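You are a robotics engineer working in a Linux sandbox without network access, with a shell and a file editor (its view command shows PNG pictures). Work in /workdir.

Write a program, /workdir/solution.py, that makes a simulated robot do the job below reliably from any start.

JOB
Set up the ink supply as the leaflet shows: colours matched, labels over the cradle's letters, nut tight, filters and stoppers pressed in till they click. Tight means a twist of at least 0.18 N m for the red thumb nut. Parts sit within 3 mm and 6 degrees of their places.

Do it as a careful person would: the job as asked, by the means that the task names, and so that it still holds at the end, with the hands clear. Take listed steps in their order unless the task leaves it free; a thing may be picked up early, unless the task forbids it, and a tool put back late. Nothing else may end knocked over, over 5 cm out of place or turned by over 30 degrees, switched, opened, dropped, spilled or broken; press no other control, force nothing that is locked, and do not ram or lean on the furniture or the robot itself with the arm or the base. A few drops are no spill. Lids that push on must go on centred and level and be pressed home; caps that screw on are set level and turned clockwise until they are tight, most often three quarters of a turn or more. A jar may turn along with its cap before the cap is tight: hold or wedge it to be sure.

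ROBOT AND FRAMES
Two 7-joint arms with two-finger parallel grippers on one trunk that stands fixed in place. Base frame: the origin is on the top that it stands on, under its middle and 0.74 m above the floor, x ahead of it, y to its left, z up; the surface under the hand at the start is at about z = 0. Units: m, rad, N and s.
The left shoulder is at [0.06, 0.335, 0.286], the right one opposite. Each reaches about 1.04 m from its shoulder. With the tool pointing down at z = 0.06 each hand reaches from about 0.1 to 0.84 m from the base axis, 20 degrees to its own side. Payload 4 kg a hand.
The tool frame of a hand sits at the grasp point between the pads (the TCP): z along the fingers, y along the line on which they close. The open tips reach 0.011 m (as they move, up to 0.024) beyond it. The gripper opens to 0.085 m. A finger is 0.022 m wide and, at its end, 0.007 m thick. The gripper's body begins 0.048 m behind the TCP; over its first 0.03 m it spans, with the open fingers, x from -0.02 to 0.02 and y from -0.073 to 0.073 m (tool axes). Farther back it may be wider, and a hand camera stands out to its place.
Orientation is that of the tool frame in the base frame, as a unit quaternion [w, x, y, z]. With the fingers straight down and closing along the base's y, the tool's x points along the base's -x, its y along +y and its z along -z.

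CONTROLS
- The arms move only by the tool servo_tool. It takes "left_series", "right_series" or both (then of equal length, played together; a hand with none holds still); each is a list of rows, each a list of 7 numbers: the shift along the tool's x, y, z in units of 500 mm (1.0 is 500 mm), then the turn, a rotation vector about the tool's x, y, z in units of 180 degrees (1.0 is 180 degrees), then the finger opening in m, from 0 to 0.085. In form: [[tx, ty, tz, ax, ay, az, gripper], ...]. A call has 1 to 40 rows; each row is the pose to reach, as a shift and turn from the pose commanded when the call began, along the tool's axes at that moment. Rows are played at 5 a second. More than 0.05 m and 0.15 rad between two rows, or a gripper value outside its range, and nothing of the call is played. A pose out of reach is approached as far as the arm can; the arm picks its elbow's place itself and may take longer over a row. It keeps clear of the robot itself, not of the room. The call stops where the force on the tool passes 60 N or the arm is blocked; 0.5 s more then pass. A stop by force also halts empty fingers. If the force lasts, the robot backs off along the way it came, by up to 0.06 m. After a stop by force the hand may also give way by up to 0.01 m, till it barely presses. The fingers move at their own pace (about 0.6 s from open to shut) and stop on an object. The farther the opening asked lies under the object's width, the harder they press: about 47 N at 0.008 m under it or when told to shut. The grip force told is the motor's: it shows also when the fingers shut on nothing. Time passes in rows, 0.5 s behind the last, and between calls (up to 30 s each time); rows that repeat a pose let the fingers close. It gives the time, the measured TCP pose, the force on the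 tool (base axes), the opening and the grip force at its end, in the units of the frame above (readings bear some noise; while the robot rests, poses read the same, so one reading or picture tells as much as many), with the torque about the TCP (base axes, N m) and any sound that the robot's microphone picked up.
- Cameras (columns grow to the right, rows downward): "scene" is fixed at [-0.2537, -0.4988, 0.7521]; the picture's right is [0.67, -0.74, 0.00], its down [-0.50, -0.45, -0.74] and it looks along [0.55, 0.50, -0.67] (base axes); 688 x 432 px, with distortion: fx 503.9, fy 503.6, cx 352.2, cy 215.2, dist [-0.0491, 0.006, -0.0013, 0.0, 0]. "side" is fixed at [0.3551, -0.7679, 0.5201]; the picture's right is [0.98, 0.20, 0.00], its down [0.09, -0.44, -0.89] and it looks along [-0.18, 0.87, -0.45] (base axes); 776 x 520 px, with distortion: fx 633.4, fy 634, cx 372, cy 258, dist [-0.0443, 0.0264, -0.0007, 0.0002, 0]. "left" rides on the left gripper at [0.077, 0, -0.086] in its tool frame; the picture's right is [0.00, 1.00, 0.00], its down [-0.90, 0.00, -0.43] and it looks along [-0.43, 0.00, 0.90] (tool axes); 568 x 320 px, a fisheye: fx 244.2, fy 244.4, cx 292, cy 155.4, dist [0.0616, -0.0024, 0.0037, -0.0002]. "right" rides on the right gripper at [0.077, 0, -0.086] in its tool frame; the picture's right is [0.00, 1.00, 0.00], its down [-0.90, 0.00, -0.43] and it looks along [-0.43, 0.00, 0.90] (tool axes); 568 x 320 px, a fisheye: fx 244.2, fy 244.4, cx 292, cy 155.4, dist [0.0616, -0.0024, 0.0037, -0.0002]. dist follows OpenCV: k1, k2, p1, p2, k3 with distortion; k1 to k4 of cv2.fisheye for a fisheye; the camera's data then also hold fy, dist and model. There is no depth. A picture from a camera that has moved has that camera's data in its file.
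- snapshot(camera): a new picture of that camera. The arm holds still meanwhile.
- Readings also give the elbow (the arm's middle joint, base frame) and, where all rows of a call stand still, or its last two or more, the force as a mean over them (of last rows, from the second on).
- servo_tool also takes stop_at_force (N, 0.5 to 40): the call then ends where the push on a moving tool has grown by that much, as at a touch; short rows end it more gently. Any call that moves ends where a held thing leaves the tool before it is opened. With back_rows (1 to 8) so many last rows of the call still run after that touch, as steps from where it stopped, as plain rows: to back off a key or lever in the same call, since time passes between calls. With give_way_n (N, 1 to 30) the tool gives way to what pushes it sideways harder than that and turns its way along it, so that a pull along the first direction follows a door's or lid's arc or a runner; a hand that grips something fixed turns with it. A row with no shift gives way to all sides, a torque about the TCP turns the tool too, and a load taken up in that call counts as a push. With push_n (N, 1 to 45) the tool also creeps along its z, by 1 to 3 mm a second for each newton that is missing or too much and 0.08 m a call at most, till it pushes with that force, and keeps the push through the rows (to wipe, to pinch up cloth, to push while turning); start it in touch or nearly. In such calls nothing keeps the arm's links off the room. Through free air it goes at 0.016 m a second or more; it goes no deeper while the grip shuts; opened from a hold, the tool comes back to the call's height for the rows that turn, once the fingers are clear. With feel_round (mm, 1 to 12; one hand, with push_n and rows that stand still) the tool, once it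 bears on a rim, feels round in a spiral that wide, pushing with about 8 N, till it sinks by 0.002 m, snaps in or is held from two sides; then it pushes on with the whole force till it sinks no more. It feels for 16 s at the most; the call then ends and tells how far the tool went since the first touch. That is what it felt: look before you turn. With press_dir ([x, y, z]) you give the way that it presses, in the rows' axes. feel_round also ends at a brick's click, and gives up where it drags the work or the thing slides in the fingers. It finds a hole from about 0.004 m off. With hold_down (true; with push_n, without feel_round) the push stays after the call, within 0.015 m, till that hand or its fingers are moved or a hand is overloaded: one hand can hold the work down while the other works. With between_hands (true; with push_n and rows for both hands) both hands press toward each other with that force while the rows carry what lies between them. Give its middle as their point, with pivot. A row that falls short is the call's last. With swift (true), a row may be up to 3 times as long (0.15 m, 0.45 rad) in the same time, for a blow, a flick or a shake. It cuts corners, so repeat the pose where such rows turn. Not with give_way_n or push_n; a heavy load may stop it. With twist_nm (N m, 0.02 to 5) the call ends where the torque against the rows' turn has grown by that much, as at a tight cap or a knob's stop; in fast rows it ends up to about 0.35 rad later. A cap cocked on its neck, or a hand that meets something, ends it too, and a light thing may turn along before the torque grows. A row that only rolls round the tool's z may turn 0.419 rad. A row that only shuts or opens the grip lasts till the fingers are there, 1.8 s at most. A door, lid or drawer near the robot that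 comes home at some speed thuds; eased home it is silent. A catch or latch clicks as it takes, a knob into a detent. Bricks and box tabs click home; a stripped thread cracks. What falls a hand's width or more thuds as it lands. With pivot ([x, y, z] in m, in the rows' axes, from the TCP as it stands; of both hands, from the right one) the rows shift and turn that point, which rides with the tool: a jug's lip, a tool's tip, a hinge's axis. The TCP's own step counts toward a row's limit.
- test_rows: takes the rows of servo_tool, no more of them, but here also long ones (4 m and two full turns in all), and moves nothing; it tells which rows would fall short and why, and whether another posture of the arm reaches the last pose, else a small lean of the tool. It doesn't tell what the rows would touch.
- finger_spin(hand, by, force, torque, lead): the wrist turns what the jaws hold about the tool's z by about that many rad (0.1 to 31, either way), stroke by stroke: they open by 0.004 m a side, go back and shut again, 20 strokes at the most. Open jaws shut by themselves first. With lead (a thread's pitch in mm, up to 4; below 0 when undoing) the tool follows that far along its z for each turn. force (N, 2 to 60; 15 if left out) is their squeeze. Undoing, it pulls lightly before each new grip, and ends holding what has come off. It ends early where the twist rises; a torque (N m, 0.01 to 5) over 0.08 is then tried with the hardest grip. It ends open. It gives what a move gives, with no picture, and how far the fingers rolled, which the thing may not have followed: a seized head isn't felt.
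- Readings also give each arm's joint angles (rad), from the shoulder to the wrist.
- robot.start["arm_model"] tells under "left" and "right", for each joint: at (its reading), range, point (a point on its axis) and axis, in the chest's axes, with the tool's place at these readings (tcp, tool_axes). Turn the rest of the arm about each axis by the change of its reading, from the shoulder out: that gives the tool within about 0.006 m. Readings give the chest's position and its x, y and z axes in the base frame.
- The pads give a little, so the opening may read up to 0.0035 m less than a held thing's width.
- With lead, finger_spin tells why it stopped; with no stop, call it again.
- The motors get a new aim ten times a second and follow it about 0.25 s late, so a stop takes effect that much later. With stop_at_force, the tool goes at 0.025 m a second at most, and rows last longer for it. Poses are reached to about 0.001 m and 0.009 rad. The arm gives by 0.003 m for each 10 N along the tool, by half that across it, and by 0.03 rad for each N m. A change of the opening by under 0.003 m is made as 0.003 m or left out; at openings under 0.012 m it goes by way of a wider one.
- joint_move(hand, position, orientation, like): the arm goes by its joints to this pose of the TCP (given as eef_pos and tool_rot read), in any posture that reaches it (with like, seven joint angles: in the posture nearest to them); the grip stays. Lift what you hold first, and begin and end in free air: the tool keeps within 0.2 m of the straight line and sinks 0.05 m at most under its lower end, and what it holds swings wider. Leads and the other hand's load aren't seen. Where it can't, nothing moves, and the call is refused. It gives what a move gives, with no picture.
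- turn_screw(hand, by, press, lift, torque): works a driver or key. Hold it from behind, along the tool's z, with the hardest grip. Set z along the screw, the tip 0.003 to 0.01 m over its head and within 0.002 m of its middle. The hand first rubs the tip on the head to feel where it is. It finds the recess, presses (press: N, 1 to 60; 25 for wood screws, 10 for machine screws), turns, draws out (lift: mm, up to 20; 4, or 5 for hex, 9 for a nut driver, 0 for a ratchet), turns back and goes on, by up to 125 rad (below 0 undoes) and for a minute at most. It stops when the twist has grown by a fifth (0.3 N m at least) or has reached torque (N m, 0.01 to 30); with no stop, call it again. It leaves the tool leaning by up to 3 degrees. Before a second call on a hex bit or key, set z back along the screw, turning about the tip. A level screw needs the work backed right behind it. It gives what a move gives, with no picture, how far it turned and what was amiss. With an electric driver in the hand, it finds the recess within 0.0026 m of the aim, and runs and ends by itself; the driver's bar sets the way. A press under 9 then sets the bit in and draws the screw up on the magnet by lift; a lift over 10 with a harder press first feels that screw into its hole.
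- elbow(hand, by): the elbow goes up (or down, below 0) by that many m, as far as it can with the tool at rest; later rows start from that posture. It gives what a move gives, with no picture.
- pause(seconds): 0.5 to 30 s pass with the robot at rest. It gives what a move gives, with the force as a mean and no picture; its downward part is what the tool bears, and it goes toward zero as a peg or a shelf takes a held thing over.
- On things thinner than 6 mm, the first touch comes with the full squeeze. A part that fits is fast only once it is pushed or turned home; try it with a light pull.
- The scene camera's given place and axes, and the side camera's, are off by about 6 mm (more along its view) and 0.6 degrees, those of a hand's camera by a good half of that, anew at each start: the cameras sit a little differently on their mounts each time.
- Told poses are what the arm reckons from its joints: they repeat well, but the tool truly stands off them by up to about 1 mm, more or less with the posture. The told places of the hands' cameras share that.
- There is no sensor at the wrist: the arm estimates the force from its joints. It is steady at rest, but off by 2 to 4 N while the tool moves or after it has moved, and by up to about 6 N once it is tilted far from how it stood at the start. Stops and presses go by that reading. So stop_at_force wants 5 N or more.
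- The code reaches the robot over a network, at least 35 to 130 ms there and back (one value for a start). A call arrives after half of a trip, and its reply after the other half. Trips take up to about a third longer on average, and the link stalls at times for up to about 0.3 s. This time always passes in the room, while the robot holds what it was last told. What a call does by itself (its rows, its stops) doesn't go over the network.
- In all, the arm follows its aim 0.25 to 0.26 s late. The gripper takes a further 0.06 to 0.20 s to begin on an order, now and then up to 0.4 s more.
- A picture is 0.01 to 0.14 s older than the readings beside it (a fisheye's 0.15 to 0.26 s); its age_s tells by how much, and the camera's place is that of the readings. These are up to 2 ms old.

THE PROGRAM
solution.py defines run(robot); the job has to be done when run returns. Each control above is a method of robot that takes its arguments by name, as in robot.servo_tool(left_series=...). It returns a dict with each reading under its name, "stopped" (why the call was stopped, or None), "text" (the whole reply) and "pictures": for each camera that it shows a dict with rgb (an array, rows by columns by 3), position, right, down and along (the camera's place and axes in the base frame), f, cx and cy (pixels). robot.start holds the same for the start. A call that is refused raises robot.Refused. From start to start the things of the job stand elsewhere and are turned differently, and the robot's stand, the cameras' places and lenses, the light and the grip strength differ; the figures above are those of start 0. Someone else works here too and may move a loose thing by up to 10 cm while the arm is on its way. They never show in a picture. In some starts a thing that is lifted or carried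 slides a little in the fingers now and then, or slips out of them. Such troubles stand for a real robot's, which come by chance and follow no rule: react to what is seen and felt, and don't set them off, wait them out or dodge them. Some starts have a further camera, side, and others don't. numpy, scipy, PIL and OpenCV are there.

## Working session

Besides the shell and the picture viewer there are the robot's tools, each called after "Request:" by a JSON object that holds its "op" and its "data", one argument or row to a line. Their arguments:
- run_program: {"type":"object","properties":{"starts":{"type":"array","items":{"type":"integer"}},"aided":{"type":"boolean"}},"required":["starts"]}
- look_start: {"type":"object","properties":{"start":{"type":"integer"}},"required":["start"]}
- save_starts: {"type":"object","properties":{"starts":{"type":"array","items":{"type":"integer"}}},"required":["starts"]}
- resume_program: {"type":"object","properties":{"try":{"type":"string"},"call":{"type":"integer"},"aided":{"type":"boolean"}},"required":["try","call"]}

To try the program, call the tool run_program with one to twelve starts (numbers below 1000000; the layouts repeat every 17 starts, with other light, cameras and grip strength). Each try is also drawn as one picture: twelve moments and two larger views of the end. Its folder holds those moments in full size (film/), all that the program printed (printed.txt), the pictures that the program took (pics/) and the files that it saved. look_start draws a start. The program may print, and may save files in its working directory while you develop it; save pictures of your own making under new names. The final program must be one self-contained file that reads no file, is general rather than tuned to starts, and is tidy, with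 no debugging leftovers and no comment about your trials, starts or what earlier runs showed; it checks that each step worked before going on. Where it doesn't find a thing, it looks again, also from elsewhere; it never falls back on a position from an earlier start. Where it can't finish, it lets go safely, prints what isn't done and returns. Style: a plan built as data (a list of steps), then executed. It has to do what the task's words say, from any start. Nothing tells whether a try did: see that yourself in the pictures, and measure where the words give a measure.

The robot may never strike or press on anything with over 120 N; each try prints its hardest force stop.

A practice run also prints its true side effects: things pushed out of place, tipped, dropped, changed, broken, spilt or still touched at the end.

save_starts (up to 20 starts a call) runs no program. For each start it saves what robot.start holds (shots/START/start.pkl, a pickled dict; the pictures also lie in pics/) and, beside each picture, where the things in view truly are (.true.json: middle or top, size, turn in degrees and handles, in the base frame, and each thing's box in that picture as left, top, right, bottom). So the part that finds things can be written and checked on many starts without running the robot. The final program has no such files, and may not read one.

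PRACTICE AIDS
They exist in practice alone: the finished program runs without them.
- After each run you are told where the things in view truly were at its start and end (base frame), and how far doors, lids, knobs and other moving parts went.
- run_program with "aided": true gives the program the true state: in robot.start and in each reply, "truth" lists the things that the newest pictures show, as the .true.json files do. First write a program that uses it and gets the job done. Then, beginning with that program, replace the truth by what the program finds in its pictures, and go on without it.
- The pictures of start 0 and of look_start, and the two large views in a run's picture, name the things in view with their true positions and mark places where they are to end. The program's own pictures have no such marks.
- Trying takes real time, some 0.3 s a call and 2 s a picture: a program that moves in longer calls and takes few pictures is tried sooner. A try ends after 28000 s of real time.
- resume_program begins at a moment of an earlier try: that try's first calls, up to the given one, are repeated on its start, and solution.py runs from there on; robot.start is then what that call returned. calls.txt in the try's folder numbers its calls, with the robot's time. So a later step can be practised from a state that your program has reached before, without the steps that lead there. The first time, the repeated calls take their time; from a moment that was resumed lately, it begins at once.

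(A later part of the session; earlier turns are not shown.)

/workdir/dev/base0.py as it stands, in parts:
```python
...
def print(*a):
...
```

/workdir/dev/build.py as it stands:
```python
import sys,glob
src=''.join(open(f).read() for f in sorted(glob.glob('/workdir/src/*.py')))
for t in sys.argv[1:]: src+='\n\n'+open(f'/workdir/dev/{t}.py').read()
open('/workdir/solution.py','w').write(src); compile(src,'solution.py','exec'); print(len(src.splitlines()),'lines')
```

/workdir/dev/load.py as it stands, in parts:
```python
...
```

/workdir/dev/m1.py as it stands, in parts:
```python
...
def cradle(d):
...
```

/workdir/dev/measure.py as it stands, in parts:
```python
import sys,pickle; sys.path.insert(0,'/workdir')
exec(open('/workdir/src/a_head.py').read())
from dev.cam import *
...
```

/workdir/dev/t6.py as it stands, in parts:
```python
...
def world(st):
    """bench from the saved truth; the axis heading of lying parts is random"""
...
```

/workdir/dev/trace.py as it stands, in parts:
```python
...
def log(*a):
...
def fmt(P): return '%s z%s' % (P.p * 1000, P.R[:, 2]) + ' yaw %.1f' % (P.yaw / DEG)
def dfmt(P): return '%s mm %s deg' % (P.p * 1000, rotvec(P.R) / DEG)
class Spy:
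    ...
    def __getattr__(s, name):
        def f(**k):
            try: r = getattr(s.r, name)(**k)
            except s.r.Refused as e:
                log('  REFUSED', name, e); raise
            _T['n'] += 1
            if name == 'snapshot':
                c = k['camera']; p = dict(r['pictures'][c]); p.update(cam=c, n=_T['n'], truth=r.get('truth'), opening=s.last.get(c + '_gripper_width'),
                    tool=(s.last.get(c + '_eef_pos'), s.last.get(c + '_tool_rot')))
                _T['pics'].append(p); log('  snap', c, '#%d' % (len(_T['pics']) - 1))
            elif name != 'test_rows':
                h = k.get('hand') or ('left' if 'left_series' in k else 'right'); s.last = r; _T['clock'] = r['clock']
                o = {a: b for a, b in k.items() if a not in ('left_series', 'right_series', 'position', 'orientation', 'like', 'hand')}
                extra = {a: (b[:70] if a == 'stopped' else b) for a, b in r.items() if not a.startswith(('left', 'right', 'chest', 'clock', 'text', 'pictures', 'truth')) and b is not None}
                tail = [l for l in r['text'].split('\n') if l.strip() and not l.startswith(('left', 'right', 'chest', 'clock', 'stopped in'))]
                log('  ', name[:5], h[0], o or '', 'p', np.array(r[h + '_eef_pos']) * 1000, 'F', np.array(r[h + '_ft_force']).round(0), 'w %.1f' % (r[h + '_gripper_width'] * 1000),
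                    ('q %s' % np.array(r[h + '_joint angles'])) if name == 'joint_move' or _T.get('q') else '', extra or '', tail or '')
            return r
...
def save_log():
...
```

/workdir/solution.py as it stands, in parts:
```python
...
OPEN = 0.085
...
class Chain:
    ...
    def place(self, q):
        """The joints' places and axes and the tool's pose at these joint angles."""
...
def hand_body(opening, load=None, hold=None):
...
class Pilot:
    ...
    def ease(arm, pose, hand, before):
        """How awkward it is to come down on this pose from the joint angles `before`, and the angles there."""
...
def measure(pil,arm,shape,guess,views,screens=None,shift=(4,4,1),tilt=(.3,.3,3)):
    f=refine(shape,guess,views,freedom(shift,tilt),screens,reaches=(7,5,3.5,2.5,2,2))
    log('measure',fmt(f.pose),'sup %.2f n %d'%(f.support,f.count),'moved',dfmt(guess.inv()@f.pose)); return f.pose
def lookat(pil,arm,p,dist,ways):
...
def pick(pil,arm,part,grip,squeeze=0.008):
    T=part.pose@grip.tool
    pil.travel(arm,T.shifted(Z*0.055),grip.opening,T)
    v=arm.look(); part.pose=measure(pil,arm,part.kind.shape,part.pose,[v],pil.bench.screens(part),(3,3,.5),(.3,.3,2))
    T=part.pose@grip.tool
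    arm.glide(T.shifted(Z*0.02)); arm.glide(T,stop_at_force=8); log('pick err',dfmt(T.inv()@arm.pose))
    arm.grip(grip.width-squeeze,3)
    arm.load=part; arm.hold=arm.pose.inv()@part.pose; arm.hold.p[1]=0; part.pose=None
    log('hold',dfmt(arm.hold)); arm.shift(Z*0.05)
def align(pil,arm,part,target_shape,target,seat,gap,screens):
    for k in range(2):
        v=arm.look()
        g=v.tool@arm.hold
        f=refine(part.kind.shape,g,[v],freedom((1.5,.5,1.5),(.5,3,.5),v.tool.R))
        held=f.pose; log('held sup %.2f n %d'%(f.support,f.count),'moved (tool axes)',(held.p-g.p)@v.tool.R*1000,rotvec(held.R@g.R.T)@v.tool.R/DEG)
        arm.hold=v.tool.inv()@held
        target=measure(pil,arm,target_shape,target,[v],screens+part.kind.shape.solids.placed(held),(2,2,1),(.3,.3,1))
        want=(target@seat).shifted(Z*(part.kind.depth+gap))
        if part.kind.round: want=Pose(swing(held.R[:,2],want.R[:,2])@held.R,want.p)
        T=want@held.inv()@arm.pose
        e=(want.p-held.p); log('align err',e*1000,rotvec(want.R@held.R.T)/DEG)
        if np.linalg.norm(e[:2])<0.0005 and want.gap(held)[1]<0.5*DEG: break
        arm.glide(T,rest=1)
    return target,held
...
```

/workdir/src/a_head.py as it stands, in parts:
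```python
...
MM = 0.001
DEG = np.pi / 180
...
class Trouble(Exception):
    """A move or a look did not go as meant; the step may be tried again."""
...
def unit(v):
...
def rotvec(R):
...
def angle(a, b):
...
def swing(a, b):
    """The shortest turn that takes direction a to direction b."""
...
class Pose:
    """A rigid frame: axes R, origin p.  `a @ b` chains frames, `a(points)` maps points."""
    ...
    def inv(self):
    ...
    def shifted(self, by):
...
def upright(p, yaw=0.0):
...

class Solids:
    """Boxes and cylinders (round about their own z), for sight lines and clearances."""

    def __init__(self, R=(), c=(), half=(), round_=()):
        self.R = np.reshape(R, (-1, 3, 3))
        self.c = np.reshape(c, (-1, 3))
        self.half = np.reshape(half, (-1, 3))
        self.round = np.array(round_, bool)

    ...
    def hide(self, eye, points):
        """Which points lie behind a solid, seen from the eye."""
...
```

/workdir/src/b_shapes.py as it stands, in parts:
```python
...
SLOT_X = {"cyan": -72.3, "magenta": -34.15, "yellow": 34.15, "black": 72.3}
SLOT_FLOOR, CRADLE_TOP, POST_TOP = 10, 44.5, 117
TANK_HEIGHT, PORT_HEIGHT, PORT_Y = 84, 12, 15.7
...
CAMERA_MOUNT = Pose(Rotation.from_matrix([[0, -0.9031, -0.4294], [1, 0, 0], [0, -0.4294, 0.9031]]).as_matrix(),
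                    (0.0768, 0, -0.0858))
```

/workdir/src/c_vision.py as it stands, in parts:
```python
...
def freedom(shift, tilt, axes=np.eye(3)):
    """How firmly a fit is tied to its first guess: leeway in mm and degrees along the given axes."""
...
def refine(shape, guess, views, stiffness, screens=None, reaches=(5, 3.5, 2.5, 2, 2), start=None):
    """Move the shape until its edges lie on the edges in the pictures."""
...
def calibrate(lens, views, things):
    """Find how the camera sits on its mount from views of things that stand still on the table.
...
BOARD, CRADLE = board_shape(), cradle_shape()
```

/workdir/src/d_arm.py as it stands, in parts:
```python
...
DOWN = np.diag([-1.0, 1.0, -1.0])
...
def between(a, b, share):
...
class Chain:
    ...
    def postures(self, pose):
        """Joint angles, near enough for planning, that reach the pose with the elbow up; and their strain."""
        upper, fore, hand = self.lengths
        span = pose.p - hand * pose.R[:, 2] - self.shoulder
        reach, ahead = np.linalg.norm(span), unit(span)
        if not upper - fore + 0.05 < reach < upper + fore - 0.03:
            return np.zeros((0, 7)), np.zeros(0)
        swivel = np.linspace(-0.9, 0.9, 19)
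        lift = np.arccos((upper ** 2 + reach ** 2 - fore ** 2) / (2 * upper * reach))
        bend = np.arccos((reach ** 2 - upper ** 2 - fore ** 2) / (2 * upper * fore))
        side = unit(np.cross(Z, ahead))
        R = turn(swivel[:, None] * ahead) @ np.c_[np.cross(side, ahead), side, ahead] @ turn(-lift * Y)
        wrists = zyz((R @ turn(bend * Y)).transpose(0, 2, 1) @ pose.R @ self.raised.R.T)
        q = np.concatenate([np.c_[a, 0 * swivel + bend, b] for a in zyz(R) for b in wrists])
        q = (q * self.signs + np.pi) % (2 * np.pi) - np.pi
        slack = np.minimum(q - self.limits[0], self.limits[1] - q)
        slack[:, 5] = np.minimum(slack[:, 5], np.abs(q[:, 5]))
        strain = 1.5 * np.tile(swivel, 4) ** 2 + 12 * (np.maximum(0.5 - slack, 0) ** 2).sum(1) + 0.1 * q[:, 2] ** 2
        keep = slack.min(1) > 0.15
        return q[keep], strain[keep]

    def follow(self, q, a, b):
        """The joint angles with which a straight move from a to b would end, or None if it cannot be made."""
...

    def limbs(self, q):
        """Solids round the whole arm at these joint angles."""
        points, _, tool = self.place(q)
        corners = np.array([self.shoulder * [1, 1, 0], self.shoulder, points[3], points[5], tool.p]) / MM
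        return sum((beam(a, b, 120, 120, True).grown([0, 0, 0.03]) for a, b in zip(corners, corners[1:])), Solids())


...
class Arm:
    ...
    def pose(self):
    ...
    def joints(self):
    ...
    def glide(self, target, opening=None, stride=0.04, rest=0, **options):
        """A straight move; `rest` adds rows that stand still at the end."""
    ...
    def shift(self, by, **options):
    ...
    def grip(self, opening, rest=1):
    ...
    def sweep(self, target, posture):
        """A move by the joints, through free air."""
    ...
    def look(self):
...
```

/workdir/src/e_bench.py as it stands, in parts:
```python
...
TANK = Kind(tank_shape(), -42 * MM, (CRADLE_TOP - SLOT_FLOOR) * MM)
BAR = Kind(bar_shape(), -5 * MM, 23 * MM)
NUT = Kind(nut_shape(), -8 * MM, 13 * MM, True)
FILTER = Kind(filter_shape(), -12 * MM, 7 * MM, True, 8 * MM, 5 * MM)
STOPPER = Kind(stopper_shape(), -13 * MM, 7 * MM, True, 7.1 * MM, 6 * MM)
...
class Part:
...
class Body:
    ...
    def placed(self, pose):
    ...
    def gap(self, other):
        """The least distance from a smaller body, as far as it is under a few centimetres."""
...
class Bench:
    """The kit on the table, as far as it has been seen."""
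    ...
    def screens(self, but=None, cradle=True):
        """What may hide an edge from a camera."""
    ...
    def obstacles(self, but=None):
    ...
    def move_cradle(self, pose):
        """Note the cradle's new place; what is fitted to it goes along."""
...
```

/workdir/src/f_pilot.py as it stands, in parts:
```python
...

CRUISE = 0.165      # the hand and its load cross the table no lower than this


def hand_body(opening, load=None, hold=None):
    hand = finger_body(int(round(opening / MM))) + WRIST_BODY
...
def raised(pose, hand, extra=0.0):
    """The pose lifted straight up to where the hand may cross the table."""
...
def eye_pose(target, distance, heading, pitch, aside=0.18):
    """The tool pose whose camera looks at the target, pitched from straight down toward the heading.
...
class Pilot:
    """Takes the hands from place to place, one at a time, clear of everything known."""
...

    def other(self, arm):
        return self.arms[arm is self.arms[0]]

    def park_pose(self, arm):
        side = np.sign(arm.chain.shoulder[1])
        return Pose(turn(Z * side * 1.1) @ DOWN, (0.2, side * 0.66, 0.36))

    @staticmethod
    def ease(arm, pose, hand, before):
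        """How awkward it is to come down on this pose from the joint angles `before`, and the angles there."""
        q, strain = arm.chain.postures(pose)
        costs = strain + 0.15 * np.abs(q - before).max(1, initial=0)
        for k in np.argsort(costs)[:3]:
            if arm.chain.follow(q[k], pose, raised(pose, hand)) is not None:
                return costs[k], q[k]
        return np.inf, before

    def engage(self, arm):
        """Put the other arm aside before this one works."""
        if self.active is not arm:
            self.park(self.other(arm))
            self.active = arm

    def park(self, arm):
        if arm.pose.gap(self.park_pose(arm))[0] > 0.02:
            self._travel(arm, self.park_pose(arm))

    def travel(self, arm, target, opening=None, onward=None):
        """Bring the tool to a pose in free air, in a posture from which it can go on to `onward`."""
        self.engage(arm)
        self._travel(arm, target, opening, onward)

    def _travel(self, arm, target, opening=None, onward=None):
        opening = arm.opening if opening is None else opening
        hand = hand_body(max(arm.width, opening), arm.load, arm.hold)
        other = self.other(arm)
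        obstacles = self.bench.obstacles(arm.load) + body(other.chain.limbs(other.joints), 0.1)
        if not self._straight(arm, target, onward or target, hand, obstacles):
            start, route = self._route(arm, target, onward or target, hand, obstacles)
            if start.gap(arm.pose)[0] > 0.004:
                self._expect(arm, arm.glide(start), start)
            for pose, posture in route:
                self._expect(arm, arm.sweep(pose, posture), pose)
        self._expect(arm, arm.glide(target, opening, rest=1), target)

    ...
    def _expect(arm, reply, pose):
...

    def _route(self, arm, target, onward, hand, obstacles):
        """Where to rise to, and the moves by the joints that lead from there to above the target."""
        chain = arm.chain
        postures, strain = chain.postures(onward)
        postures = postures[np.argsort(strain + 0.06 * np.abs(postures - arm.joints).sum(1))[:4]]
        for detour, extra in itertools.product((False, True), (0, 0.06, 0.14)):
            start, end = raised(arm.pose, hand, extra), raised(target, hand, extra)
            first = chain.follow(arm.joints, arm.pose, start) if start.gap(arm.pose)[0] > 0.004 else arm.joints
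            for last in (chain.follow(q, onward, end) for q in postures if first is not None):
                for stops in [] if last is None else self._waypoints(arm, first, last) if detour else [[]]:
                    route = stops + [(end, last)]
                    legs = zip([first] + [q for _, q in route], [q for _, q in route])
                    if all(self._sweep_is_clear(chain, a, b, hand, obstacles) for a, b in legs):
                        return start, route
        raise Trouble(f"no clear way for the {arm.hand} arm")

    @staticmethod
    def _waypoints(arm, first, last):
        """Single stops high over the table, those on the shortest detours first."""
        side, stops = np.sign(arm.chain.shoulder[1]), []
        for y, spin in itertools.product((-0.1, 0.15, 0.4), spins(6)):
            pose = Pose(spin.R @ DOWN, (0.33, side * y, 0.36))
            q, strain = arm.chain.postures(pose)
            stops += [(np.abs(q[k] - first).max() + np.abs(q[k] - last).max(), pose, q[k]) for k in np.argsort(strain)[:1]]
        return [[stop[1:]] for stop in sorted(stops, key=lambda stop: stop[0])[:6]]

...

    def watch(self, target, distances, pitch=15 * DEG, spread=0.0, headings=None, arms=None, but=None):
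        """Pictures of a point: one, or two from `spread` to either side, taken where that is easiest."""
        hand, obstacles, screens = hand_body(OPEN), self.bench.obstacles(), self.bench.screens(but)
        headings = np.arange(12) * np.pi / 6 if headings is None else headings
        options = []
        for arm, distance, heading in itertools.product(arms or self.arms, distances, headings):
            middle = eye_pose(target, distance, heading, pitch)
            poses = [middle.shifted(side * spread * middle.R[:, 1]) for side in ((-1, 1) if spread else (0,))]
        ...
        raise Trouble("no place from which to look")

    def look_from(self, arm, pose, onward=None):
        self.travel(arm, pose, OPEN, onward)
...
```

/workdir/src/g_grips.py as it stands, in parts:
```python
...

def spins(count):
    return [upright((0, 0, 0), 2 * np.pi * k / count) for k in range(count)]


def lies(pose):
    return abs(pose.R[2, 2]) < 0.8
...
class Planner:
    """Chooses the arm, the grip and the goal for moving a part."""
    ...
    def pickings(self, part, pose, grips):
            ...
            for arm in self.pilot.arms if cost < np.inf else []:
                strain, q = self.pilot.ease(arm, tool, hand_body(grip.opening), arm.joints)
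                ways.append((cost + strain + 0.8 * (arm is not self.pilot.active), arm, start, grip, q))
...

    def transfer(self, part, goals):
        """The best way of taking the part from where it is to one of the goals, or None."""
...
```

```bash
cd /workdir && cat > dev/expbase.py <<'EOF'
def measure(pil,arm,shape,guess,views,screens=None,shift=(4,4,1),tilt=(.3,.3,3)):
    f=refine(shape,guess,views,freedom(shift,tilt),screens,reaches=(7,5,3.5,2.5,2,2))
    log('measure',fmt(f.pose),'sup %.2f n %d'%(f.support,f.count),'moved',dfmt(guess.inv()@f.pose)); return f.pose
def lookat(pil,arm,p,dist,ways):
    return [pil.look_from(arm,eye_pose(p,dist,heading*DEG,pitch*DEG)) for heading,pitch in ways]
def pick(pil,arm,part,grip,squeeze=0.008,hover=0.055):
    T=part.pose@grip.tool
    pil.travel(arm,T.shifted(Z*hover),grip.opening,T)
    v=arm.look(); part.pose=measure(pil,arm,part.kind.shape,part.pose,[v],pil.bench.screens(part),(3,3,.5),(.3,.3,2))
    T=part.pose@grip.tool
    arm.glide(T.shifted(Z*0.02)); arm.glide(T,stop_at_force=8); log('pick err',dfmt(T.inv()@arm.pose))
    arm.grip(grip.width-squeeze,3)
    arm.load=part; arm.hold=arm.pose.inv()@part.pose; arm.hold.p[1]=0; part.pose=None
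    log('hold',dfmt(arm.hold)); arm.shift(Z*0.05)
def align(pil,arm,part,target_shape,target,seat,gap,screens,n=2):
    for k in range(n):
        v=arm.look()
        g=v.tool@arm.hold
        f=refine(part.kind.shape,g,[v],freedom((1,.7,1),(.5,3,.5),v.tool.R))
        held=f.pose; log('held sup %.2f n %d'%(f.support,f.count),'moved (tool axes)',(held.p-g.p)@v.tool.R*1000,rotvec(held.R@g.R.T)@v.tool.R/DEG)
        arm.hold=v.tool.inv()@held
        target=measure(pil,arm,target_shape,target,[v],screens+part.kind.shape.solids.placed(held),(2,2,1),(.3,.3,1))
        want=(target@seat).shifted(Z*(part.kind.depth+gap))
        if part.kind.round: want=Pose(swing(held.R[:,2],want.R[:,2])@held.R,want.p)
        T=want@held.inv()@arm.pose
        e=(want.p-held.p); log('align err',e*1000,rotvec(want.R@held.R.T)/DEG)
        if np.linalg.norm(e[:2])<0.0005 and want.gap(held)[1]<0.5*DEG: break
        arm.glide(T,rest=1)
    return target,held
def dump(pil,name):
    b=pil.bench; d=lambda P:None if P is None else (P.R,P.p)
    pickle.dump(dict(n=_T['n'],board=d(b.board),cradle=d(b.cradle),parts=[(p.name,[TANK,BAR,NUT,FILTER,STOPPER].index(p.kind),p.colour,d(p.pose),p.fitted) for p in b.parts],
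        arms=[(a.lens.error,a.lens.gains,a.opening,b.parts.index(a.load) if a.load else None,d(a.hold),a.chain.__dict__ and None) for a in pil.arms],active=pil.arms.index(pil.active),start=_T['start']),open(name+'.pkl','wb')); log('dumped',name)
def restore(robot,path):
    s=pickle.load(open(path,'rb')); u=lambda x:None if x is None else Pose(*x); _T['start']=s['start']
    robot.start={**s['start'],**robot.start}; robot.last=robot.start
    b=Bench(); pil=Pilot(robot,b); b.board,b.cradle=u(s['board']),u(s['cradle'])
    b.parts=[Part(n,[TANK,BAR,NUT,FILTER,STOPPER][k],c,u(P),f) for n,k,c,P,f in s['parts']]
    for a,(e,g,o,l,h,_) in zip(pil.arms,s['arms']): a.lens.error,a.lens.gains,a.opening,a.load,a.hold=e,g,o,None if l is None else b.parts[l],u(h)
    pil.active=pil.arms[s['active']]; _T['n']=s['n']
    return pil,b
def run(robot):
    _T['start']={k:v for k,v in robot.start.items() if k!='pictures'}
    try: _run(Spy(robot))
    except Exception: log(traceback.format_exc())
    save_log()
EOF
cat > dev/exp1.py <<'EOF'
def _run(robot):
    bench=Bench(); pil=Pilot(robot,bench); pl=Planner(pil,bench)
    bench.board=upright((0.265,0.05,0)); bench.cradle=upright((0.235,0.091,0.009),-18*DEG)
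    tanks={c:Part(c,TANK,c,upright((x,y,0.051),yaw*DEG)) for c,x,y,yaw in (('cyan',.282,.317,-172),('magenta',.205,.31,-90),('yellow',.36,.235,-37),('black',.238,.254,-91))}
    bar=Part('bar',BAR,'white',upright((.375,-.16,.023),-90*DEG)); nut=Part('nut',NUT,'red',upright((.398,-.012,.017)))
    bench.parts=list(tanks.values())+[bar,nut]
    for arm in pil.arms:
        c=bench.cradle.p+Z*0.04
        V=lookat(pil,arm,c,0.33,[(0,5)])+lookat(pil,arm,c,0.2,[(0,15),(90,25),(180,15)] if arm.hand=='left' else [(0,15),(-70,25),(100,25),(180,15)][:1]+[(90,25),(180,15)])
        P=calibrate(arm.lens,V,[(CRADLE,bench.cradle,bench.screens(cradle=False)),(BOARD,bench.board,bench.screens())])
        bench.cradle,bench.board=P; log('cal',arm.lens.error*1000,fmt(P[0]),fmt(P[1]))
    for part in [tanks[c] for c in('yellow','black','cyan','magenta')]+[bar]:
        log('=====',part.name)
        _,V=pil.watch(part.pose.p,(0.2,0.24),spread=0.08,headings=part.pose.yaw+np.array([0,np.pi]),but=part)
        part.pose=measure(pil,arm,part.kind.shape,part.pose,V,bench.screens(part))
        seats=[upright((SLOT_X[part.colour]*MM,0,(SLOT_FLOOR+42)*MM))] if part.kind is TANK else [upright((0,0,0.099),a) for a in (0,np.pi)]
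        t=pl.transfer(part,[(0,bench.cradle@s) for s in seats]); arm=t.arm; seat=bench.cradle.inv()@t.goal; part.pose=t.start
        pick(pil,arm,part,t.grip,0.004)
        T=bench.cradle@seat@arm.hold.inv()
        pil.travel(arm,T.shifted(Z*(part.kind.depth+0.008)),None,T)
        cr,held=align(pil,arm,part,CRADLE,bench.cradle,seat,0.006,bench.screens(cradle=False)); bench.move_cradle(cr)
        if part is bar: dump(pil,'bar')
        arm.shift(-Z*(part.kind.depth+0.010),stride=0.003,stop_at_force=7)
        log('bottom at',(arm.pose@arm.hold)((0,0,part.kind.foot))*1000-cr.p*1000)
        if part is bar: arm.look(); break
        part.pose=arm.pose@arm.hold; part.fitted=True; arm.load=None
        arm.grip(t.grip.opening); arm.shift(Z*0.06,rest=1)
        v=arm.look(); part.pose=measure(pil,arm,TANK.shape,part.pose,[v],bench.screens(part),(1,1,1),(1,1,1))
        log('in cradle',dfmt(bench.cradle.inv()@part.pose))
    dump(pil,'end')
EOF
python3 dev/build.py trace expbase exp1
cat > dev/lg.sh <<'EOF'
#!/bin/bash
# lg.sh RUN [tail]
grep -v -E "^\[[0-9 ]+\]  +(snap|joint|servo [lr]  p .* w [0-9.]+ *$)" /workdir/runs/$1*/log.txt | cut -c1-${3:-200} | tail -${2:-60}
EOF
chmod +x dev/lg.sh
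```

```text
1317 lines
```

Request:
{"op": "run_program", "data": {
  "starts": [0],
  "aided": true
}}

```text
start 0: the program ran to its end; ended at 105 s after 56 calls; force stops 0; side effects: none; picture: runs/008_start0/film.png
truly, at the start (base frame, m): ink tank cradle middle [0.235, 0.091, 0.068], turned -18.0 degrees; cyan ink tank middle [0.282, 0.317, 0.057], turned -172.0 degrees; magenta ink tank middle [0.205, 0.31, 0.057], turned -90.0 degrees; yellow ink tank middle [0.36, 0.235, 0.057], turned -37.0 degrees; black ink tank middle [0.238, 0.254, 0.057], turned -91.0 degrees; clamp bar middle [0.375, -0.16, 0.023], turned -90.0 degrees; cyan stopper middle [0.1, -0.165, 0.007], turned 130.0 degrees; air filter middle [0.317, -0.031, 0.017], turned -98.0 degrees; magenta stopper middle [0.095, -0.232, 0.007], turned -116.0 degrees; air filter middle [0.217, -0.069, 0.018], turned 98.0 degrees; yellow stopper middle [0.175, -0.1, 0.022], turned 90.0 degrees; air filter middle [0.331, -0.195, 0.017], turned 97.0 degrees; black stopper middle [0.104, -0.198, 0.007], turned -28.0 degrees; air filter middle [0.251, -0.019, 0.017], turned 84.0 degrees; red thumb nut middle [0.398, -0.012, 0.017], turned -30.0 degrees; ink supply leaflet middle [0.534, 0.079, 0.133], turned -90.0 degrees
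truly, at the end (base frame, m): ink tank cradle middle [0.235, 0.091, 0.068], turned -18.0 degrees; cyan ink tank middle [0.282, 0.317, 0.057], turned -172.0 degrees; magenta ink tank middle [0.205, 0.31, 0.057], turned -90.0 degrees; yellow ink tank middle [0.268, 0.081, 0.069], turned -18.0 degrees; black ink tank middle [0.238, 0.254, 0.057], turned -91.0 degrees; clamp bar middle [0.375, -0.16, 0.023], turned -90.0 degrees; cyan stopper middle [0.1, -0.165, 0.007], turned 130.0 degrees; air filter middle [0.316, -0.031, 0.017], turned 179.0 degrees; magenta stopper middle [0.095, -0.232, 0.007], turned -116.0 degrees; air filter middle [0.217, -0.069, 0.018], turned 96.0 degrees; yellow stopper middle [0.175, -0.1, 0.022], turned 90.0 degrees; air filter middle [0.33, -0.195, 0.017], turned -180.0 degrees; black stopper middle [0.104, -0.198, 0.007], turned -28.0 degrees; air filter middle [0.25, -0.019, 0.017], turned 167.0 degrees; red thumb nut middle [0.398, -0.012, 0.017], turned -30.0 degrees; brown kit board middle [0.265, 0.05, 0.01], turned -90.0 degrees
```

```bash
cd /workdir && dev/lg.sh 008 24
```

```text
[47 95] hold [ 6.51  0.   35.22] mm [178.37   0.3  -23.1 ] deg
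[50 98] held sup 0.66 n 191 moved (tool axes) [ 1.33  0.32 -0.71] [ 0.11  1.5  -0.36]
[50 98] measure [234.44  90.45   8.97] z[ 0. -0.  1.] yaw -17.7 sup 0.68 n 227 moved [-0.13  0.31 -0.01] mm [ 0.01  0.3  -0.01] deg
[50 98] align err [ 0.14  1.39 -3.23] [0.42 1.26 0.09]
[52 99] held sup 0.66 n 192 moved (tool axes) [ 0.09  0.06 -0.15] [-0.05 -0.13  0.01]
[52 99] measure [234.68  90.51   8.89] z[ 0. -0.  1.] yaw -17.7 sup 0.66 n 227 moved [ 0.2   0.13 -0.08] mm [ 0.08 -0.06 -0.05] deg
[52 99] align err [-0.4   0.18  0.53] [ 0.37 -0.07 -0.27]
[53 102]    servo l {'stop_at_force': 7} p [269.5  80.2  98.3] F [ 0.  0. -0.] w 48.1  {'stopped': 'stopped in row 15 (left hand): the force on the tool changed by as muc', 'stopped in row 15 (left ha
[53 102] bottom at [ 32.82 -10.02  12.2 ]
[56 105] measure [266.51  80.94  62.16] z[ 0.01 -0.    1.  ] yaw -17.7 sup 0.74 n 169 moved [-1.12  0.15 -0.93] mm [-0.01  0.63 -0.14] deg
[56 105] in cradle [33.02  0.64 53.4 ] mm [-0.05  0.45  0.08] deg
[56 105] ===== black
[56 105] Traceback (most recent call last):
  File "solution.py", line 1283, in run
    try: _run(Spy(robot))
         ~~~~^^^^^^^^^^^^
  File "solution.py", line 1301, in _run
    _,V=pil.watch(part.pose.p,(0.2,0.24),spread=0.08,headings=part.pose.yaw+np.array([0,np.pi]),but=part)
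        ~~~~~~~~~^^^^^^^^^^^^^^^^^^^^^^^^^^^^^^^^^^^^^^^^^^^^^^^^^^^^^^^^^^^^^^^^^^^^^^^^^^^^^^^^^^^^^^^^
  File "solution.py", line 1058, in watch
    raise Trouble("no place from which to look")
<run_path>.Trouble: no place from which to look

[56 105] real time 91
```

```bash
cd /workdir && sed -i 's/SLOT_FLOOR, CRADLE_TOP, POST_TOP = 10, 44.5, 117/SLOT_FLOOR, CRADLE_TOP, POST_TOP = 12, 44.5, 117/' src/b_shapes.py && sed -i 's/BAR = Kind(bar_shape(), -5 \* MM, 23 \* MM)/BAR = Kind(bar_shape(), -5 * MM, 21 * MM)/; s/NUT = Kind(nut_shape(), -8 \* MM, 13 \* MM, True)/NUT = Kind(nut_shape(), -8 * MM, 11 * MM, True)/' src/e_bench.py && sed -i 's/upright((0,0,0.099),a)/upright((0,0,0.101),a)/' dev/exp1.py && sed -i "s/'pictures', 'truth')) and b/'pictures', 'truth', 'stopped in')) and b/" dev/trace.py && cat > dev/fake.py <<'EOF'
# kinematic stand-in for the robot (blank pictures); usage: python3 dev/fake.py START
import sys,os,pickle,numpy as np
class Fake:
    class Refused(Exception): pass
    def __init__(s,st,G):
        s.G=G; s.start=pickle.load(open(f'/workdir/shots/{st}/start.pkl','rb')); s.t=0
        s.ch={h:G['Chain'](s.start,h) for h in('left','right')}; s.q={h:np.array(s.start[h+'_joint angles']) for h in s.ch}; s.w={h:.085 for h in s.ch}
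        s.cmd={h:s.ch[h].place(s.q[h])[2] for h in s.ch}; s.pic=s.start['pictures']; s.start={**s.start,**s.read()}
    def ik(s,h,P,q):
        c=s.ch[h]
        for i in range(30):
            pts,ax,T=c.place(q); e=np.r_[P.p-T.p,.3*s.G['rotvec'](P.R@T.R.T)]
            if np.linalg.norm(e)<1e-5: break
            J=np.c_[np.cross(ax,T.p-pts),.3*ax].T; d=J.T@np.linalg.solve(J@J.T+1e-5*np.eye(6),e)
            q=np.clip(q+d*min(1,.3/np.abs(d).max()),c.limits[0]+.03,c.limits[1]-.03)
        return q
    def read(s,stopped=None):
        from scipy.spatial.transform import Rotation
        r=dict(stopped=stopped,text='',clock=s.t)
        for h,c in s.ch.items():
            T=c.place(s.q[h])[2]
            r.update({h+'_eef_pos':T.p.tolist(),h+'_tool_rot':np.roll(Rotation.from_matrix(T.R).as_quat(),1).tolist(),h+'_joint angles':s.q[h].tolist(),h+'_gripper_width':s.w[h],h+'_ft_force':[0,0,0],h+'_ft_torque':[0,0,0],h+'_mean force':[0,0,0]})
        return r
    def servo_tool(s,left_series=None,right_series=None,**k):
        h='left' if left_series else 'right'; rows=np.array(left_series or right_series); assert 1<=len(rows)<=40
        d=np.diff(np.r_[np.zeros((1,6)),rows[:,:6]],axis=0)
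        if np.linalg.norm(d[:,:3],axis=1).max()*.5>.05 or np.linalg.norm(d[:,3:],axis=1).max()*np.pi>.15 or rows[:,6].max()>.085: raise s.Refused('rows too long')
        for r in rows:
            P=s.cmd[h]@s.G['Pose'](s.G['turn'](r[3:6]*np.pi),r[:3]*.5); s.q[h]=s.ik(h,P,s.q[h]); s.w[h]=r[6]
        s.cmd[h]=s.ch[h].place(s.q[h])[2]; s.t+=.2*len(rows)+.5
        return s.read()
    def joint_move(s,hand,position,orientation,like):
        from scipy.spatial.transform import Rotation
        P=s.G['Pose'](Rotation.from_quat(np.roll(orientation,-1)).as_matrix(),position); q=s.ik(hand,P,np.array(like))
        s.t+=1+np.abs(q-s.q[hand]).max()/.38; s.q[hand]=q; s.cmd[hand]=P; return s.read()
    def snapshot(s,camera):
        C=s.ch[camera].place(s.q[camera])[2]@s.G['CAMERA_MOUNT']
        return dict(pictures={camera:{**s.pic[camera],'rgb':np.full((320,568,3),90,np.uint8),'position':C.p,'right':C.R[:,0],'down':C.R[:,1],'along':C.R[:,2]}})
    def pause(s,**k): return s.read()
    def finger_spin(s,**k): return s.read()
if __name__=='__main__':
    os.makedirs('/workdir/runs/fake',exist_ok=True); os.chdir('/workdir/runs/fake')
    G={'__name__':'__main__'}; exec(compile(open('/workdir/solution.py').read(),'/workdir/solution.py','exec'),G)
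    G['run'](Fake(int(sys.argv[1]),G))
EOF
python3 dev/build.py trace expbase exp1; python3 dev/fake.py 0; dev/lg.sh fake 8
cat > dev/t7.py <<'EOF'
exec(open('/workdir/dev/t6.py').read().split("if __name__")[0])
class R: start=pickle.load(open(f'shots/0/start.pkl','rb'))
b=world(0); pil=Pilot(R,b); part=[p for p in b.parts if p.name=='black ink tank'][0]
hand=hand_body(OPEN); ob=b.obstacles()
for arm,d,h in itertools.product(pil.arms,(.2,.24),part.pose.yaw+np.array([0,np.pi])):
    m=eye_pose(part.pose.p,d,h,15*DEG)
    print(arm.hand,d,round(h,2),[(round(pil.ease(arm,m.shifted(s*.08*m.R[:,1]),hand,arm.joints)[0],2),round(ob.gap(hand.placed(m.shifted(s*.08*m.R[:,1]))),3)) for s in(-1,1)])
EOF
python3 dev/t7.py
```

```text
1317 lines
  File "/workdir/solution.py", line 1301, in _run
    _,V=pil.watch(part.pose.p,(0.2,0.24),spread=0.08,headings=part.pose.yaw+np.array([0,np.pi]),but=part)
        ~~~~~~~~~^^^^^^^^^^^^^^^^^^^^^^^^^^^^^^^^^^^^^^^^^^^^^^^^^^^^^^^^^^^^^^^^^^^^^^^^^^^^^^^^^^^^^^^^
  File "/workdir/solution.py", line 1058, in watch
    raise Trouble("no place from which to look")
Trouble: no place from which to look

[54 98] real time 2
left 0.2 -1.59 [(inf, np.float64(-0.011)), (np.float64(1.23), np.float64(0.042))]
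left 0.2 1.55 [(np.float64(0.94), np.float64(0.043)), (inf, np.float64(-0.016))]
left 0.24 -1.59 [(inf, np.float64(-0.012)), (np.float64(0.94), np.float64(0.081))]
left 0.24 1.55 [(np.float64(0.54), np.float64(0.081)), (inf, np.float64(-0.007))]
right 0.2 -1.59 [(np.float64(0.35), np.float64(-0.011)), (np.float64(0.31), np.float64(0.042))]
right 0.2 1.55 [(np.float64(0.99), np.float64(0.043)), (np.float64(0.95), np.float64(-0.016))]
right 0.24 -1.59 [(np.float64(0.35), np.float64(-0.012)), (np.float64(0.31), np.float64(0.081))]
right 0.24 1.55 [(np.float64(0.99), np.float64(0.081)), (np.float64(1.01), np.float64(-0.007))]
```

```bash
cd /workdir && python3 - <<'EOF'
s=open('src/f_pilot.py').read()
a=s.index('    def watch('); b=s.index('    def look_from(')
s=s[:a]+'''    def watch(self, target, distances, count=2, arms=None, but=None, wish=lambda sights: 0):
        """Pictures of a point from directions well apart, taken with the hand upright where that is easiest.

        `wish` gives a further cost for the directions of sight."""
        hand, obstacles, screens = hand_body(OPEN), self.bench.obstacles(), self.bench.screens(but)
        options = []
        for arm, distance, spin in itertools.product(arms or self.arms, distances, spins(12)):
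            R, sights = spin.R @ DOWN, spin(SIGHTS)
            poses = [Pose(R, target - distance * sight - R @ CAMERA_MOUNT.p) for sight in sights]
            costs = [self.ease(arm, pose, hand, arm.joints)[0] + 3 * screens.hide(pose(CAMERA_MOUNT.p), [target])[0]
                     for pose in poses]
            for picks in map(list, itertools.combinations(range(len(poses)), count)):
                narrow = sum(max(1 - angle(a, b), 0) for a, b in itertools.combinations(sights[picks], 2))
                cost = max(costs[k] for k in picks) + 2.5 * narrow + wish(sights[picks]) + 15 * distance
                options.append((cost + 0.8 * (arm is not self.active), arm, [poses[k] for k in picks]))
        is_free = lru_cache(None)(lambda pose: obstacles.gap(hand.placed(pose)) > 0.02)
        for cost, arm, poses in sorted(options, key=lambda option: option[0]):
            if cost < np.inf and all(map(is_free, poses)):
                poses.sort(key=lambda pose: pose.gap(arm.pose)[0])
                return arm, [self.look_from(arm, pose, poses[-1]) for pose in poses]
        raise Trouble("no place from which to look")

'''+s[b:]
s=s.replace('''CRUISE = 0.165      # the hand and its load cross the table no lower than this
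''','''CRUISE = 0.165      # the hand and its load cross the table no lower than this
# Directions in which the camera of an upright hand sees past the fingers.
SIGHTS = unit([(0.1, -0.5, -1), (0.1, 0.5, -1), (0, 0, -1), (0.62, 0, -1), (0.45, -0.45, -1), (0.45, 0.45, -1)])
''')
open('src/f_pilot.py','w').write(s)
g=open('src/g_grips.py').read()
sp='''def spins(count):
    return [upright((0, 0, 0), 2 * np.pi * k / count) for k in range(count)]


'''
open('src/g_grips.py','w').write(g.replace(sp,''))
h=open('src/a_head.py').read()
open('src/a_head.py','w').write(h.replace('class Solids:',sp+'class Solids:'))
s=open('dev/exp1.py').read()
s=s.replace("pil.watch(part.pose.p,(0.2,0.24),spread=0.08,headings=part.pose.yaw+np.array([0,np.pi]),but=part)","pil.watch(part.pose.p,(0.2,0.24),but=part)")
open('dev/exp1.py','w').write(s)
EOF
python3 dev/build.py trace expbase exp1; python3 dev/fake.py 0; dev/lg.sh fake 4
```

```text
1324 lines
    raise Trouble(f"no clear way for the {arm.hand} arm")
Trouble: no clear way for the right arm

[105 164] real time 4
```

```bash
cd /workdir && grep -v snap runs/fake/log.txt | cut -c1-150 | tail -32
```

```text
[93 153]    joint r  p [198.46 203.35 176.  ] F [0 0 0] w 60.0 q [ 1.31  0.68  0.    1.31 -0.    1.15 -0.79]  
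[94 154]    servo r  p [198.46 203.36 143.37] F [0 0 0] w 85.0   
[96 155]    servo r  p [229.76 324.29 135.18] F [0 0 0] w 85.0   
[97 155] measure [205. 310.  51.] z[0. 0. 1.] yaw -90.0 sup 0.00 n 526 moved [0. 0. 0.] mm [0. 0. 0.] deg
[98 156]    servo r  p [229.76 324.29 176.  ] F [0 0 0] w 85.0   
[99 160]    joint r  p [205. 310. 176.] F [0 0 0] w 85.0 q [ 1.35  0.96  0.    0.75 -0.    1.44  0.23]  
[100 161]    servo r  p [205.   309.99 141.45] F [0 0 0] w 60.0   
[101 161] measure [205. 310.  51.] z[0. 0. 1.] yaw -90.0 sup 0.00 n 221 moved [0. 0. 0.] mm [0. 0. 0.] deg
[102 161]    servo r  p [205.   309.99 106.45] F [0 0 0] w 60.0   
[103 162]    servo r {'stop_at_force': 8} p [205.   310.    86.45] F [0 0 0] w 60.0   
[103 162] pick err [-0. -0.  0.] mm [-0.  0. -0.] deg
[104 163]    servo r  p [205.   310.    86.45] F [0 0 0] w 44.0   
[104 163] hold [ 0.    0.   35.45] mm [ -0. 180.   0.] deg
[105 164]    servo r  p [205.   310.   136.45] F [0 0 0] w 44.0   
[105 164] Traceback (most recent call last):
  File "/workdir/solution.py", line 1290, in run
    try: _run(Spy(robot))
         ~~~~^^^^^^^^^^^^
  File "/workdir/solution.py", line 1314, in _run
    pil.travel(arm,T.shifted(Z*(part.kind.depth+0.008)),None,T)
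    ~~~~~~~~~~^^^^^^^^^^^^^^^^^^^^^^^^^^^^^^^^^^^^^^^^^^^^^^^^^
  File "/workdir/solution.py", line 974, in travel
    self._travel(arm, target, opening, onward)
    ~~~~~~~~~~~~^^^^^^^^^^^^^^^^^^^^^^^^^^^^^^
  File "/workdir/solution.py", line 982, in _travel
    start, route = self._route(arm, target, onward or target, hand, obstacles)
                   ~~~~~~~~~~~^^^^^^^^^^^^^^^^^^^^^^^^^^^^^^^^^^^^^^^^^^^^^^^^
  File "/workdir/solution.py", line 1023, in _route
    raise Trouble(f"no clear way for the {arm.hand} arm")
Trouble: no clear way for the right arm

[105 164] real time 4
```

```bash
cd /workdir && python3 - <<'EOF'
s=open('src/f_pilot.py').read()
a=s.index('    def _route('); b=s.index('    @staticmethod\n    def _waypoints')
s=s[:a]+'''    def _route(self, arm, target, onward, hand, obstacles):
        """Where to rise to, and the moves by the joints that lead from there to above the target."""
        def lifts(pose, q, origin):
            """The places over the pose that can be reached straight from the origin."""
            heights = [raised(pose, hand, extra) for extra in (0, 0.06, 0.14)]
            heights += [between(pose, heights[0], 0.6), pose]
            found = [(high, q if high.gap(origin)[0] < 0.004 else arm.chain.follow(q, origin, high)) for high in heights]
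            return [(rank, high, top) for rank, (high, top) in enumerate(found) if top is not None]

        postures, strain = arm.chain.postures(onward)
        costs = strain + 0.15 * np.abs(postures - arm.joints).max(1, initial=0)
        ways = [(costs[k] + 0.2 * (rank + other_rank), start, first, end, last)
                for rank, start, first in lifts(arm.pose, arm.joints, arm.pose)
                for k in np.argsort(costs)[:9:2] for other_rank, end, last in lifts(target, postures[k], onward)]
        ways.sort(key=lambda way: way[0])
        for detour in (False, True):
            for _, start, first, end, last in ways[:12 if detour else 40]:
                for stops in self._waypoints(arm, first, last) if detour else [[]]:
                    route = stops + [(end, last)]
                    legs = zip([first] + [q for _, q in route], [q for _, q in route])
                    if all(self._sweep_is_clear(arm.chain, a, b, hand, obstacles) for a, b in legs):
                        return start, route
        raise Trouble(f"no clear way for the {arm.hand} arm")

'''+s[b:]
a=s.index('    @staticmethod\n    def _sweep_is_clear'); b=s.index('    def watch(')
s=s[:a]+'''    @staticmethod
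    def _sweep_is_clear(chain, a, b, hand, obstacles):
        placed = [chain.place(q) for q in np.linspace(a, b, 3 + int(np.abs(b - a).max() / 0.08))]
        tools = np.array([tool.p for _, _, tool in placed])
        way, offsets = unit(tools[-1] - tools[0]), tools - tools[0]
        straying = np.linalg.norm(offsets - np.outer(offsets @ way, way), axis=1).max()
        if straying > 0.18 or min(tools[0, 2], tools[-1, 2]) - tools[:, 2].min() > 0.04:
            return False

        def room(joints, _, tool):
            forearm = obstacles.solids.distance(np.linspace(joints[3], joints[5], 5)).min() - 0.06
            return min(obstacles.gap(hand.placed(tool)), forearm)

        needed = np.clip(min(room(*placed[0]), room(*placed[-1])) - 0.003, 0.004, 0.025)
        return all(room(*place) >= needed for place in placed)

'''+s[b:]
open('src/f_pilot.py','w').write(s)
s=open('src/g_grips.py').read()
s=s.replace("self.pilot.ease(arm, tool, hand_body(grip.opening), arm.joints)","self.pilot.ease(arm, tool, hand_body(grip.width, part, grip.tool.inv()), arm.joints)")
open('src/g_grips.py','w').write(s)
s=open('src/d_arm.py').read()
s=s.replace("""        strain = 1.5 * np.tile(swivel, 4) ** 2 + 12 * (np.maximum(0.5 - slack, 0) ** 2).sum(1) + 0.1 * q[:, 2] ** 2
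""","""        strain = 1.5 * np.tile(swivel, 4) ** 2 + 12 * (np.maximum(0.5 - slack, 0) ** 2).sum(1) + 0.1 * q[:, 2] ** 2
        strain += 4 * max(1.2 - bend, 0) ** 2
""")
open('src/d_arm.py','w').write(s)
EOF
python3 dev/build.py trace expbase exp1; python3 dev/fake.py 0; dev/lg.sh fake 4
```

```text
1335 lines
    raise Trouble(f"no clear way for the {arm.hand} arm")
Trouble: no clear way for the right arm

[75 115] real time 5
```

```bash
cd /workdir && grep -v snap runs/fake/log.txt | cut -c1-150 | tail -26 | head -18; grep joint runs/fake/log.txt | tail -4 | cut -c1-150
```

```text
[70 109]    servo r  p [303.75  68.65 176.  ] F [0 0 0] w 60.0   
[71 113]    joint r  p [371.09 258.02 176.  ] F [0 0 0] w 60.0 q [ 1.08  0.99  0.    0.68 -0.    1.47  0.49]  
[72 114]    servo r  p [371.08 258.01 143.37] F [0 0 0] w 85.0   
[74 115]    servo r  p [192.91 258.01 143.37] F [0 0 0] w 85.0   
[75 115] measure [282. 317.  51.] z[0. 0. 1.] yaw -172.0 sup 0.00 n 534 moved [0. 0. 0.] mm [0. 0. 0.] deg
[75 115] Traceback (most recent call last):
  File "/workdir/solution.py", line 1301, in run
    try: _run(Spy(robot))
         ~~~~^^^^^^^^^^^^
  File "/workdir/solution.py", line 1323, in _run
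    pick(pil,arm,part,t.grip,0.004)
    ~~~~^^^^^^^^^^^^^^^^^^^^^^^^^^^
  File "/workdir/solution.py", line 1265, in pick
    pil.travel(arm,T.shifted(Z*hover),grip.opening,T)
    ~~~~~~~~~~^^^^^^^^^^^^^^^^^^^^^^^^^^^^^^^^^^^^^^^
  File "/workdir/solution.py", line 975, in travel
    self._travel(arm, target, opening, onward)
    ~~~~~~~~~~~~^^^^^^^^^^^^^^^^^^^^^^^^^^^^^^
[33 67]    joint r  p [253.36 228.46 176.  ] F [0 0 0] w 85.0 q [ 1.23  0.77  0.    1.13 -0.    1.24 -0.19]  
[39 75]    joint r  p [360. 235. 176.] F [0 0 0] w 85.0 q [ 1.08  0.91  0.    0.86 -0.    1.38  1.42]  
[63 101]    joint r  p [303.76  68.66 242.45] F [0 0 0] w 44.0 q [ 0.88  0.44 -0.21  1.52  0.09  1.19  1.72]  
[71 113]    joint r  p [371.09 258.02 176.  ] F [0 0 0] w 60.0 q [ 1.08  0.99  0.    0.68 -0.    1.47  0.49]  
```

```bash
cd /workdir && python3 - <<'EOF'
s=open('src/f_pilot.py').read()
a=s.index('        placed = [chain.place(q) for q in np.linspace(a, b, 3'); b=s.index('        def room(joints')
s=s[:a]+s[b:]
s=s.replace('''        needed = np.clip(min(room(*placed[0])''','''        placed = [chain.place(q) for q in np.linspace(a, b, 3 + int(np.abs(b - a).max() / 0.08))]
        needed = np.clip(min(room(*placed[0])''')
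s=s.replace('''            for pose, posture in route:
                self._expect(arm, arm.sweep(pose, posture), pose)
''','''            for end, last in route:
                for pose, posture in arm.chain.stages(arm.joints, last) + [(end, last)]:
                    self._expect(arm, arm.sweep(pose, posture), pose)
''')
open('src/f_pilot.py','w').write(s)
s=open('src/d_arm.py').read()
s=s.replace('''    def limbs(self, q):''','''    def stages(self, a, b):
        """The stops that cut a sweep from joint angles a to b into legs on which the tool goes nearly straight."""
        tools = np.array([self.place(q)[2].p for q in np.linspace(a, b, 9)])
        way, offsets = unit(tools[-1] - tools[0]), tools - tools[0]
        straying = np.linalg.norm(offsets - np.outer(offsets @ way, way), axis=1).max()
        if straying < 0.16 and min(tools[0, 2], tools[-1, 2]) - tools[:, 2].min() < 0.035:
            return []
        middle = (a + b) / 2
        return self.stages(a, middle) + [(self.place(middle)[2], middle)] + self.stages(middle, b)

    def limbs(self, q):''')
open('src/d_arm.py','w').write(s)
EOF
python3 dev/build.py trace expbase exp1; python3 dev/fake.py 0; dev/lg.sh fake 4
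```

```text
1340 lines
    raise Trouble(f"no clear way for the {arm.hand} arm")
Trouble: no clear way for the right arm

[78 117] real time 5
```

```bash
cd /workdir && grep -v snap runs/fake/log.txt | cut -c1-150 | tail -24 | grep -v '\^\^' | head -20
```

```text
[75 115]    servo r  p [371.08 258.01 143.37] F [0 0 0] w 85.0   
[77 117]    servo r  p [192.91 258.01 143.37] F [0 0 0] w 85.0   
[78 117] measure [282. 317.  51.] z[0. 0. 1.] yaw -172.0 sup 0.00 n 534 moved [0. 0. 0.] mm [0. 0. 0.] deg
[78 117] Traceback (most recent call last):
  File "/workdir/solution.py", line 1306, in run
    try: _run(Spy(robot))
  File "/workdir/solution.py", line 1328, in _run
    pick(pil,arm,part,t.grip,0.004)
  File "/workdir/solution.py", line 1270, in pick
    pil.travel(arm,T.shifted(Z*hover),grip.opening,T)
  File "/workdir/solution.py", line 985, in travel
    self._travel(arm, target, opening, onward)
  File "/workdir/solution.py", line 993, in _travel
    start, route = self._route(arm, target, onward or target, hand, obstacles)
  File "/workdir/solution.py", line 1043, in _route
    raise Trouble(f"no clear way for the {arm.hand} arm")
Trouble: no clear way for the right arm

[78 117] real time 5
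```

```bash
cd /workdir && cat > dev/dbg.py <<'EOF'
_route0=Pilot._route
def _route1(self,arm,target,onward,hand,obstacles):
    try: return _route0(self,arm,target,onward,hand,obstacles)
    except Trouble:
        log('ROUTE from',fmt(arm.pose),arm.joints,'to',fmt(target),'gaps',obstacles.gap(hand.placed(arm.pose)),obstacles.gap(hand.placed(target)),self.bench.obstacles(arm.load).gap(hand.placed(target)))
        q,s=arm.chain.postures(onward); log(len(q),q[np.argsort(s)[:3]],np.sort(s)[:3])
        for k in np.argsort(s)[:2]:
            J=arm.chain.place(q[k])[0]; log('forearm',obstacles.solids.distance(np.linspace(J[3],J[5],5)),arm.chain.follow(q[k],onward,raised(target,hand)))
        raise
Pilot._route=_route1
EOF
python3 dev/build.py trace expbase exp1 dbg; python3 dev/fake.py 0; grep -A6 ROUTE runs/fake/log.txt | cut -c1-300
```

```text
1352 lines
[78 117] ROUTE from [192.91 258.01 143.37] z[ 0.  0. -1.] yaw 90.0 [ 1.34  0.83 -0.    1.12  0.    1.19  0.22] to [280.09 316.73 141.2 ] z[ 0.26  0.04 -0.97] yaw 8.0 gaps -0.010393421498097695 -0.035188900169765884 0.03149540634609992
[78 117] 60 [[ 1.35  1.03  0.    0.93  0.27  1.11 -1.33]
 [ 1.4   1.03  0.12  0.93  0.16  1.09 -1.27]
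 [ 1.31  1.03 -0.12  0.93  0.38  1.12 -1.38]] [0.29 0.3  0.3 ]
[78 117] forearm [0.2  0.19 0.12 0.07 0.05] [ 1.35  0.95  0.    0.8   0.25  1.31 -1.27]
[78 117] forearm [0.18 0.18 0.12 0.07 0.05] [ 1.39  0.95  0.12  0.8   0.15  1.3  -1.22]
[78 117] Traceback (most recent call last):
```

```bash
cd /workdir && grep -E "joint l|servo l" runs/fake/log.txt | tail -4 | cut -c1-150; cat > dev/t8.py <<'EOF'
exec(open('/workdir/dev/load.py').read())
class R: start=pickle.load(open(f'shots/0/start.pkl','rb'))
pil=Pilot(R,Bench()); a=pil.arms[0]
q,s=a.chain.postures(pil.park_pose(a)); 
for k in np.argsort(s)[:2]: print(q[k],s[k],a.chain.place(q[k])[0][[3,5]])
EOF
python3 dev/t8.py
```

```text
[15 23]    servo l  p [210.14  91.   176.02] F [0 0 0] w 85.0   
[16 26]    joint l  p [392.7  373.31 237.59] F [0 0 0] w 85.0 q [ 0.45  0.23  0.72  1.89 -0.17  1.17 -1.84]  
[17 30]    joint l  p [200. 660. 360.] F [0 0 0] w 85.0 q [-0.04  0.29  1.49  1.6  -0.29  1.52 -2.7 ]  
[18 31]    servo l  p [200. 660. 360.] F [0 0 0] w 85.0   
[-0.114  0.336  1.442  1.571 -0.334  1.528 -2.679] 0.7683568791204818 [[0.202 0.358 0.681]
 [0.211 0.672 0.665]]
[-0.1    0.396  1.535  1.571 -0.396  1.557 -2.604] 0.8074796494404828 [[0.226 0.359 0.672]
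 [0.211 0.673 0.665]]
```

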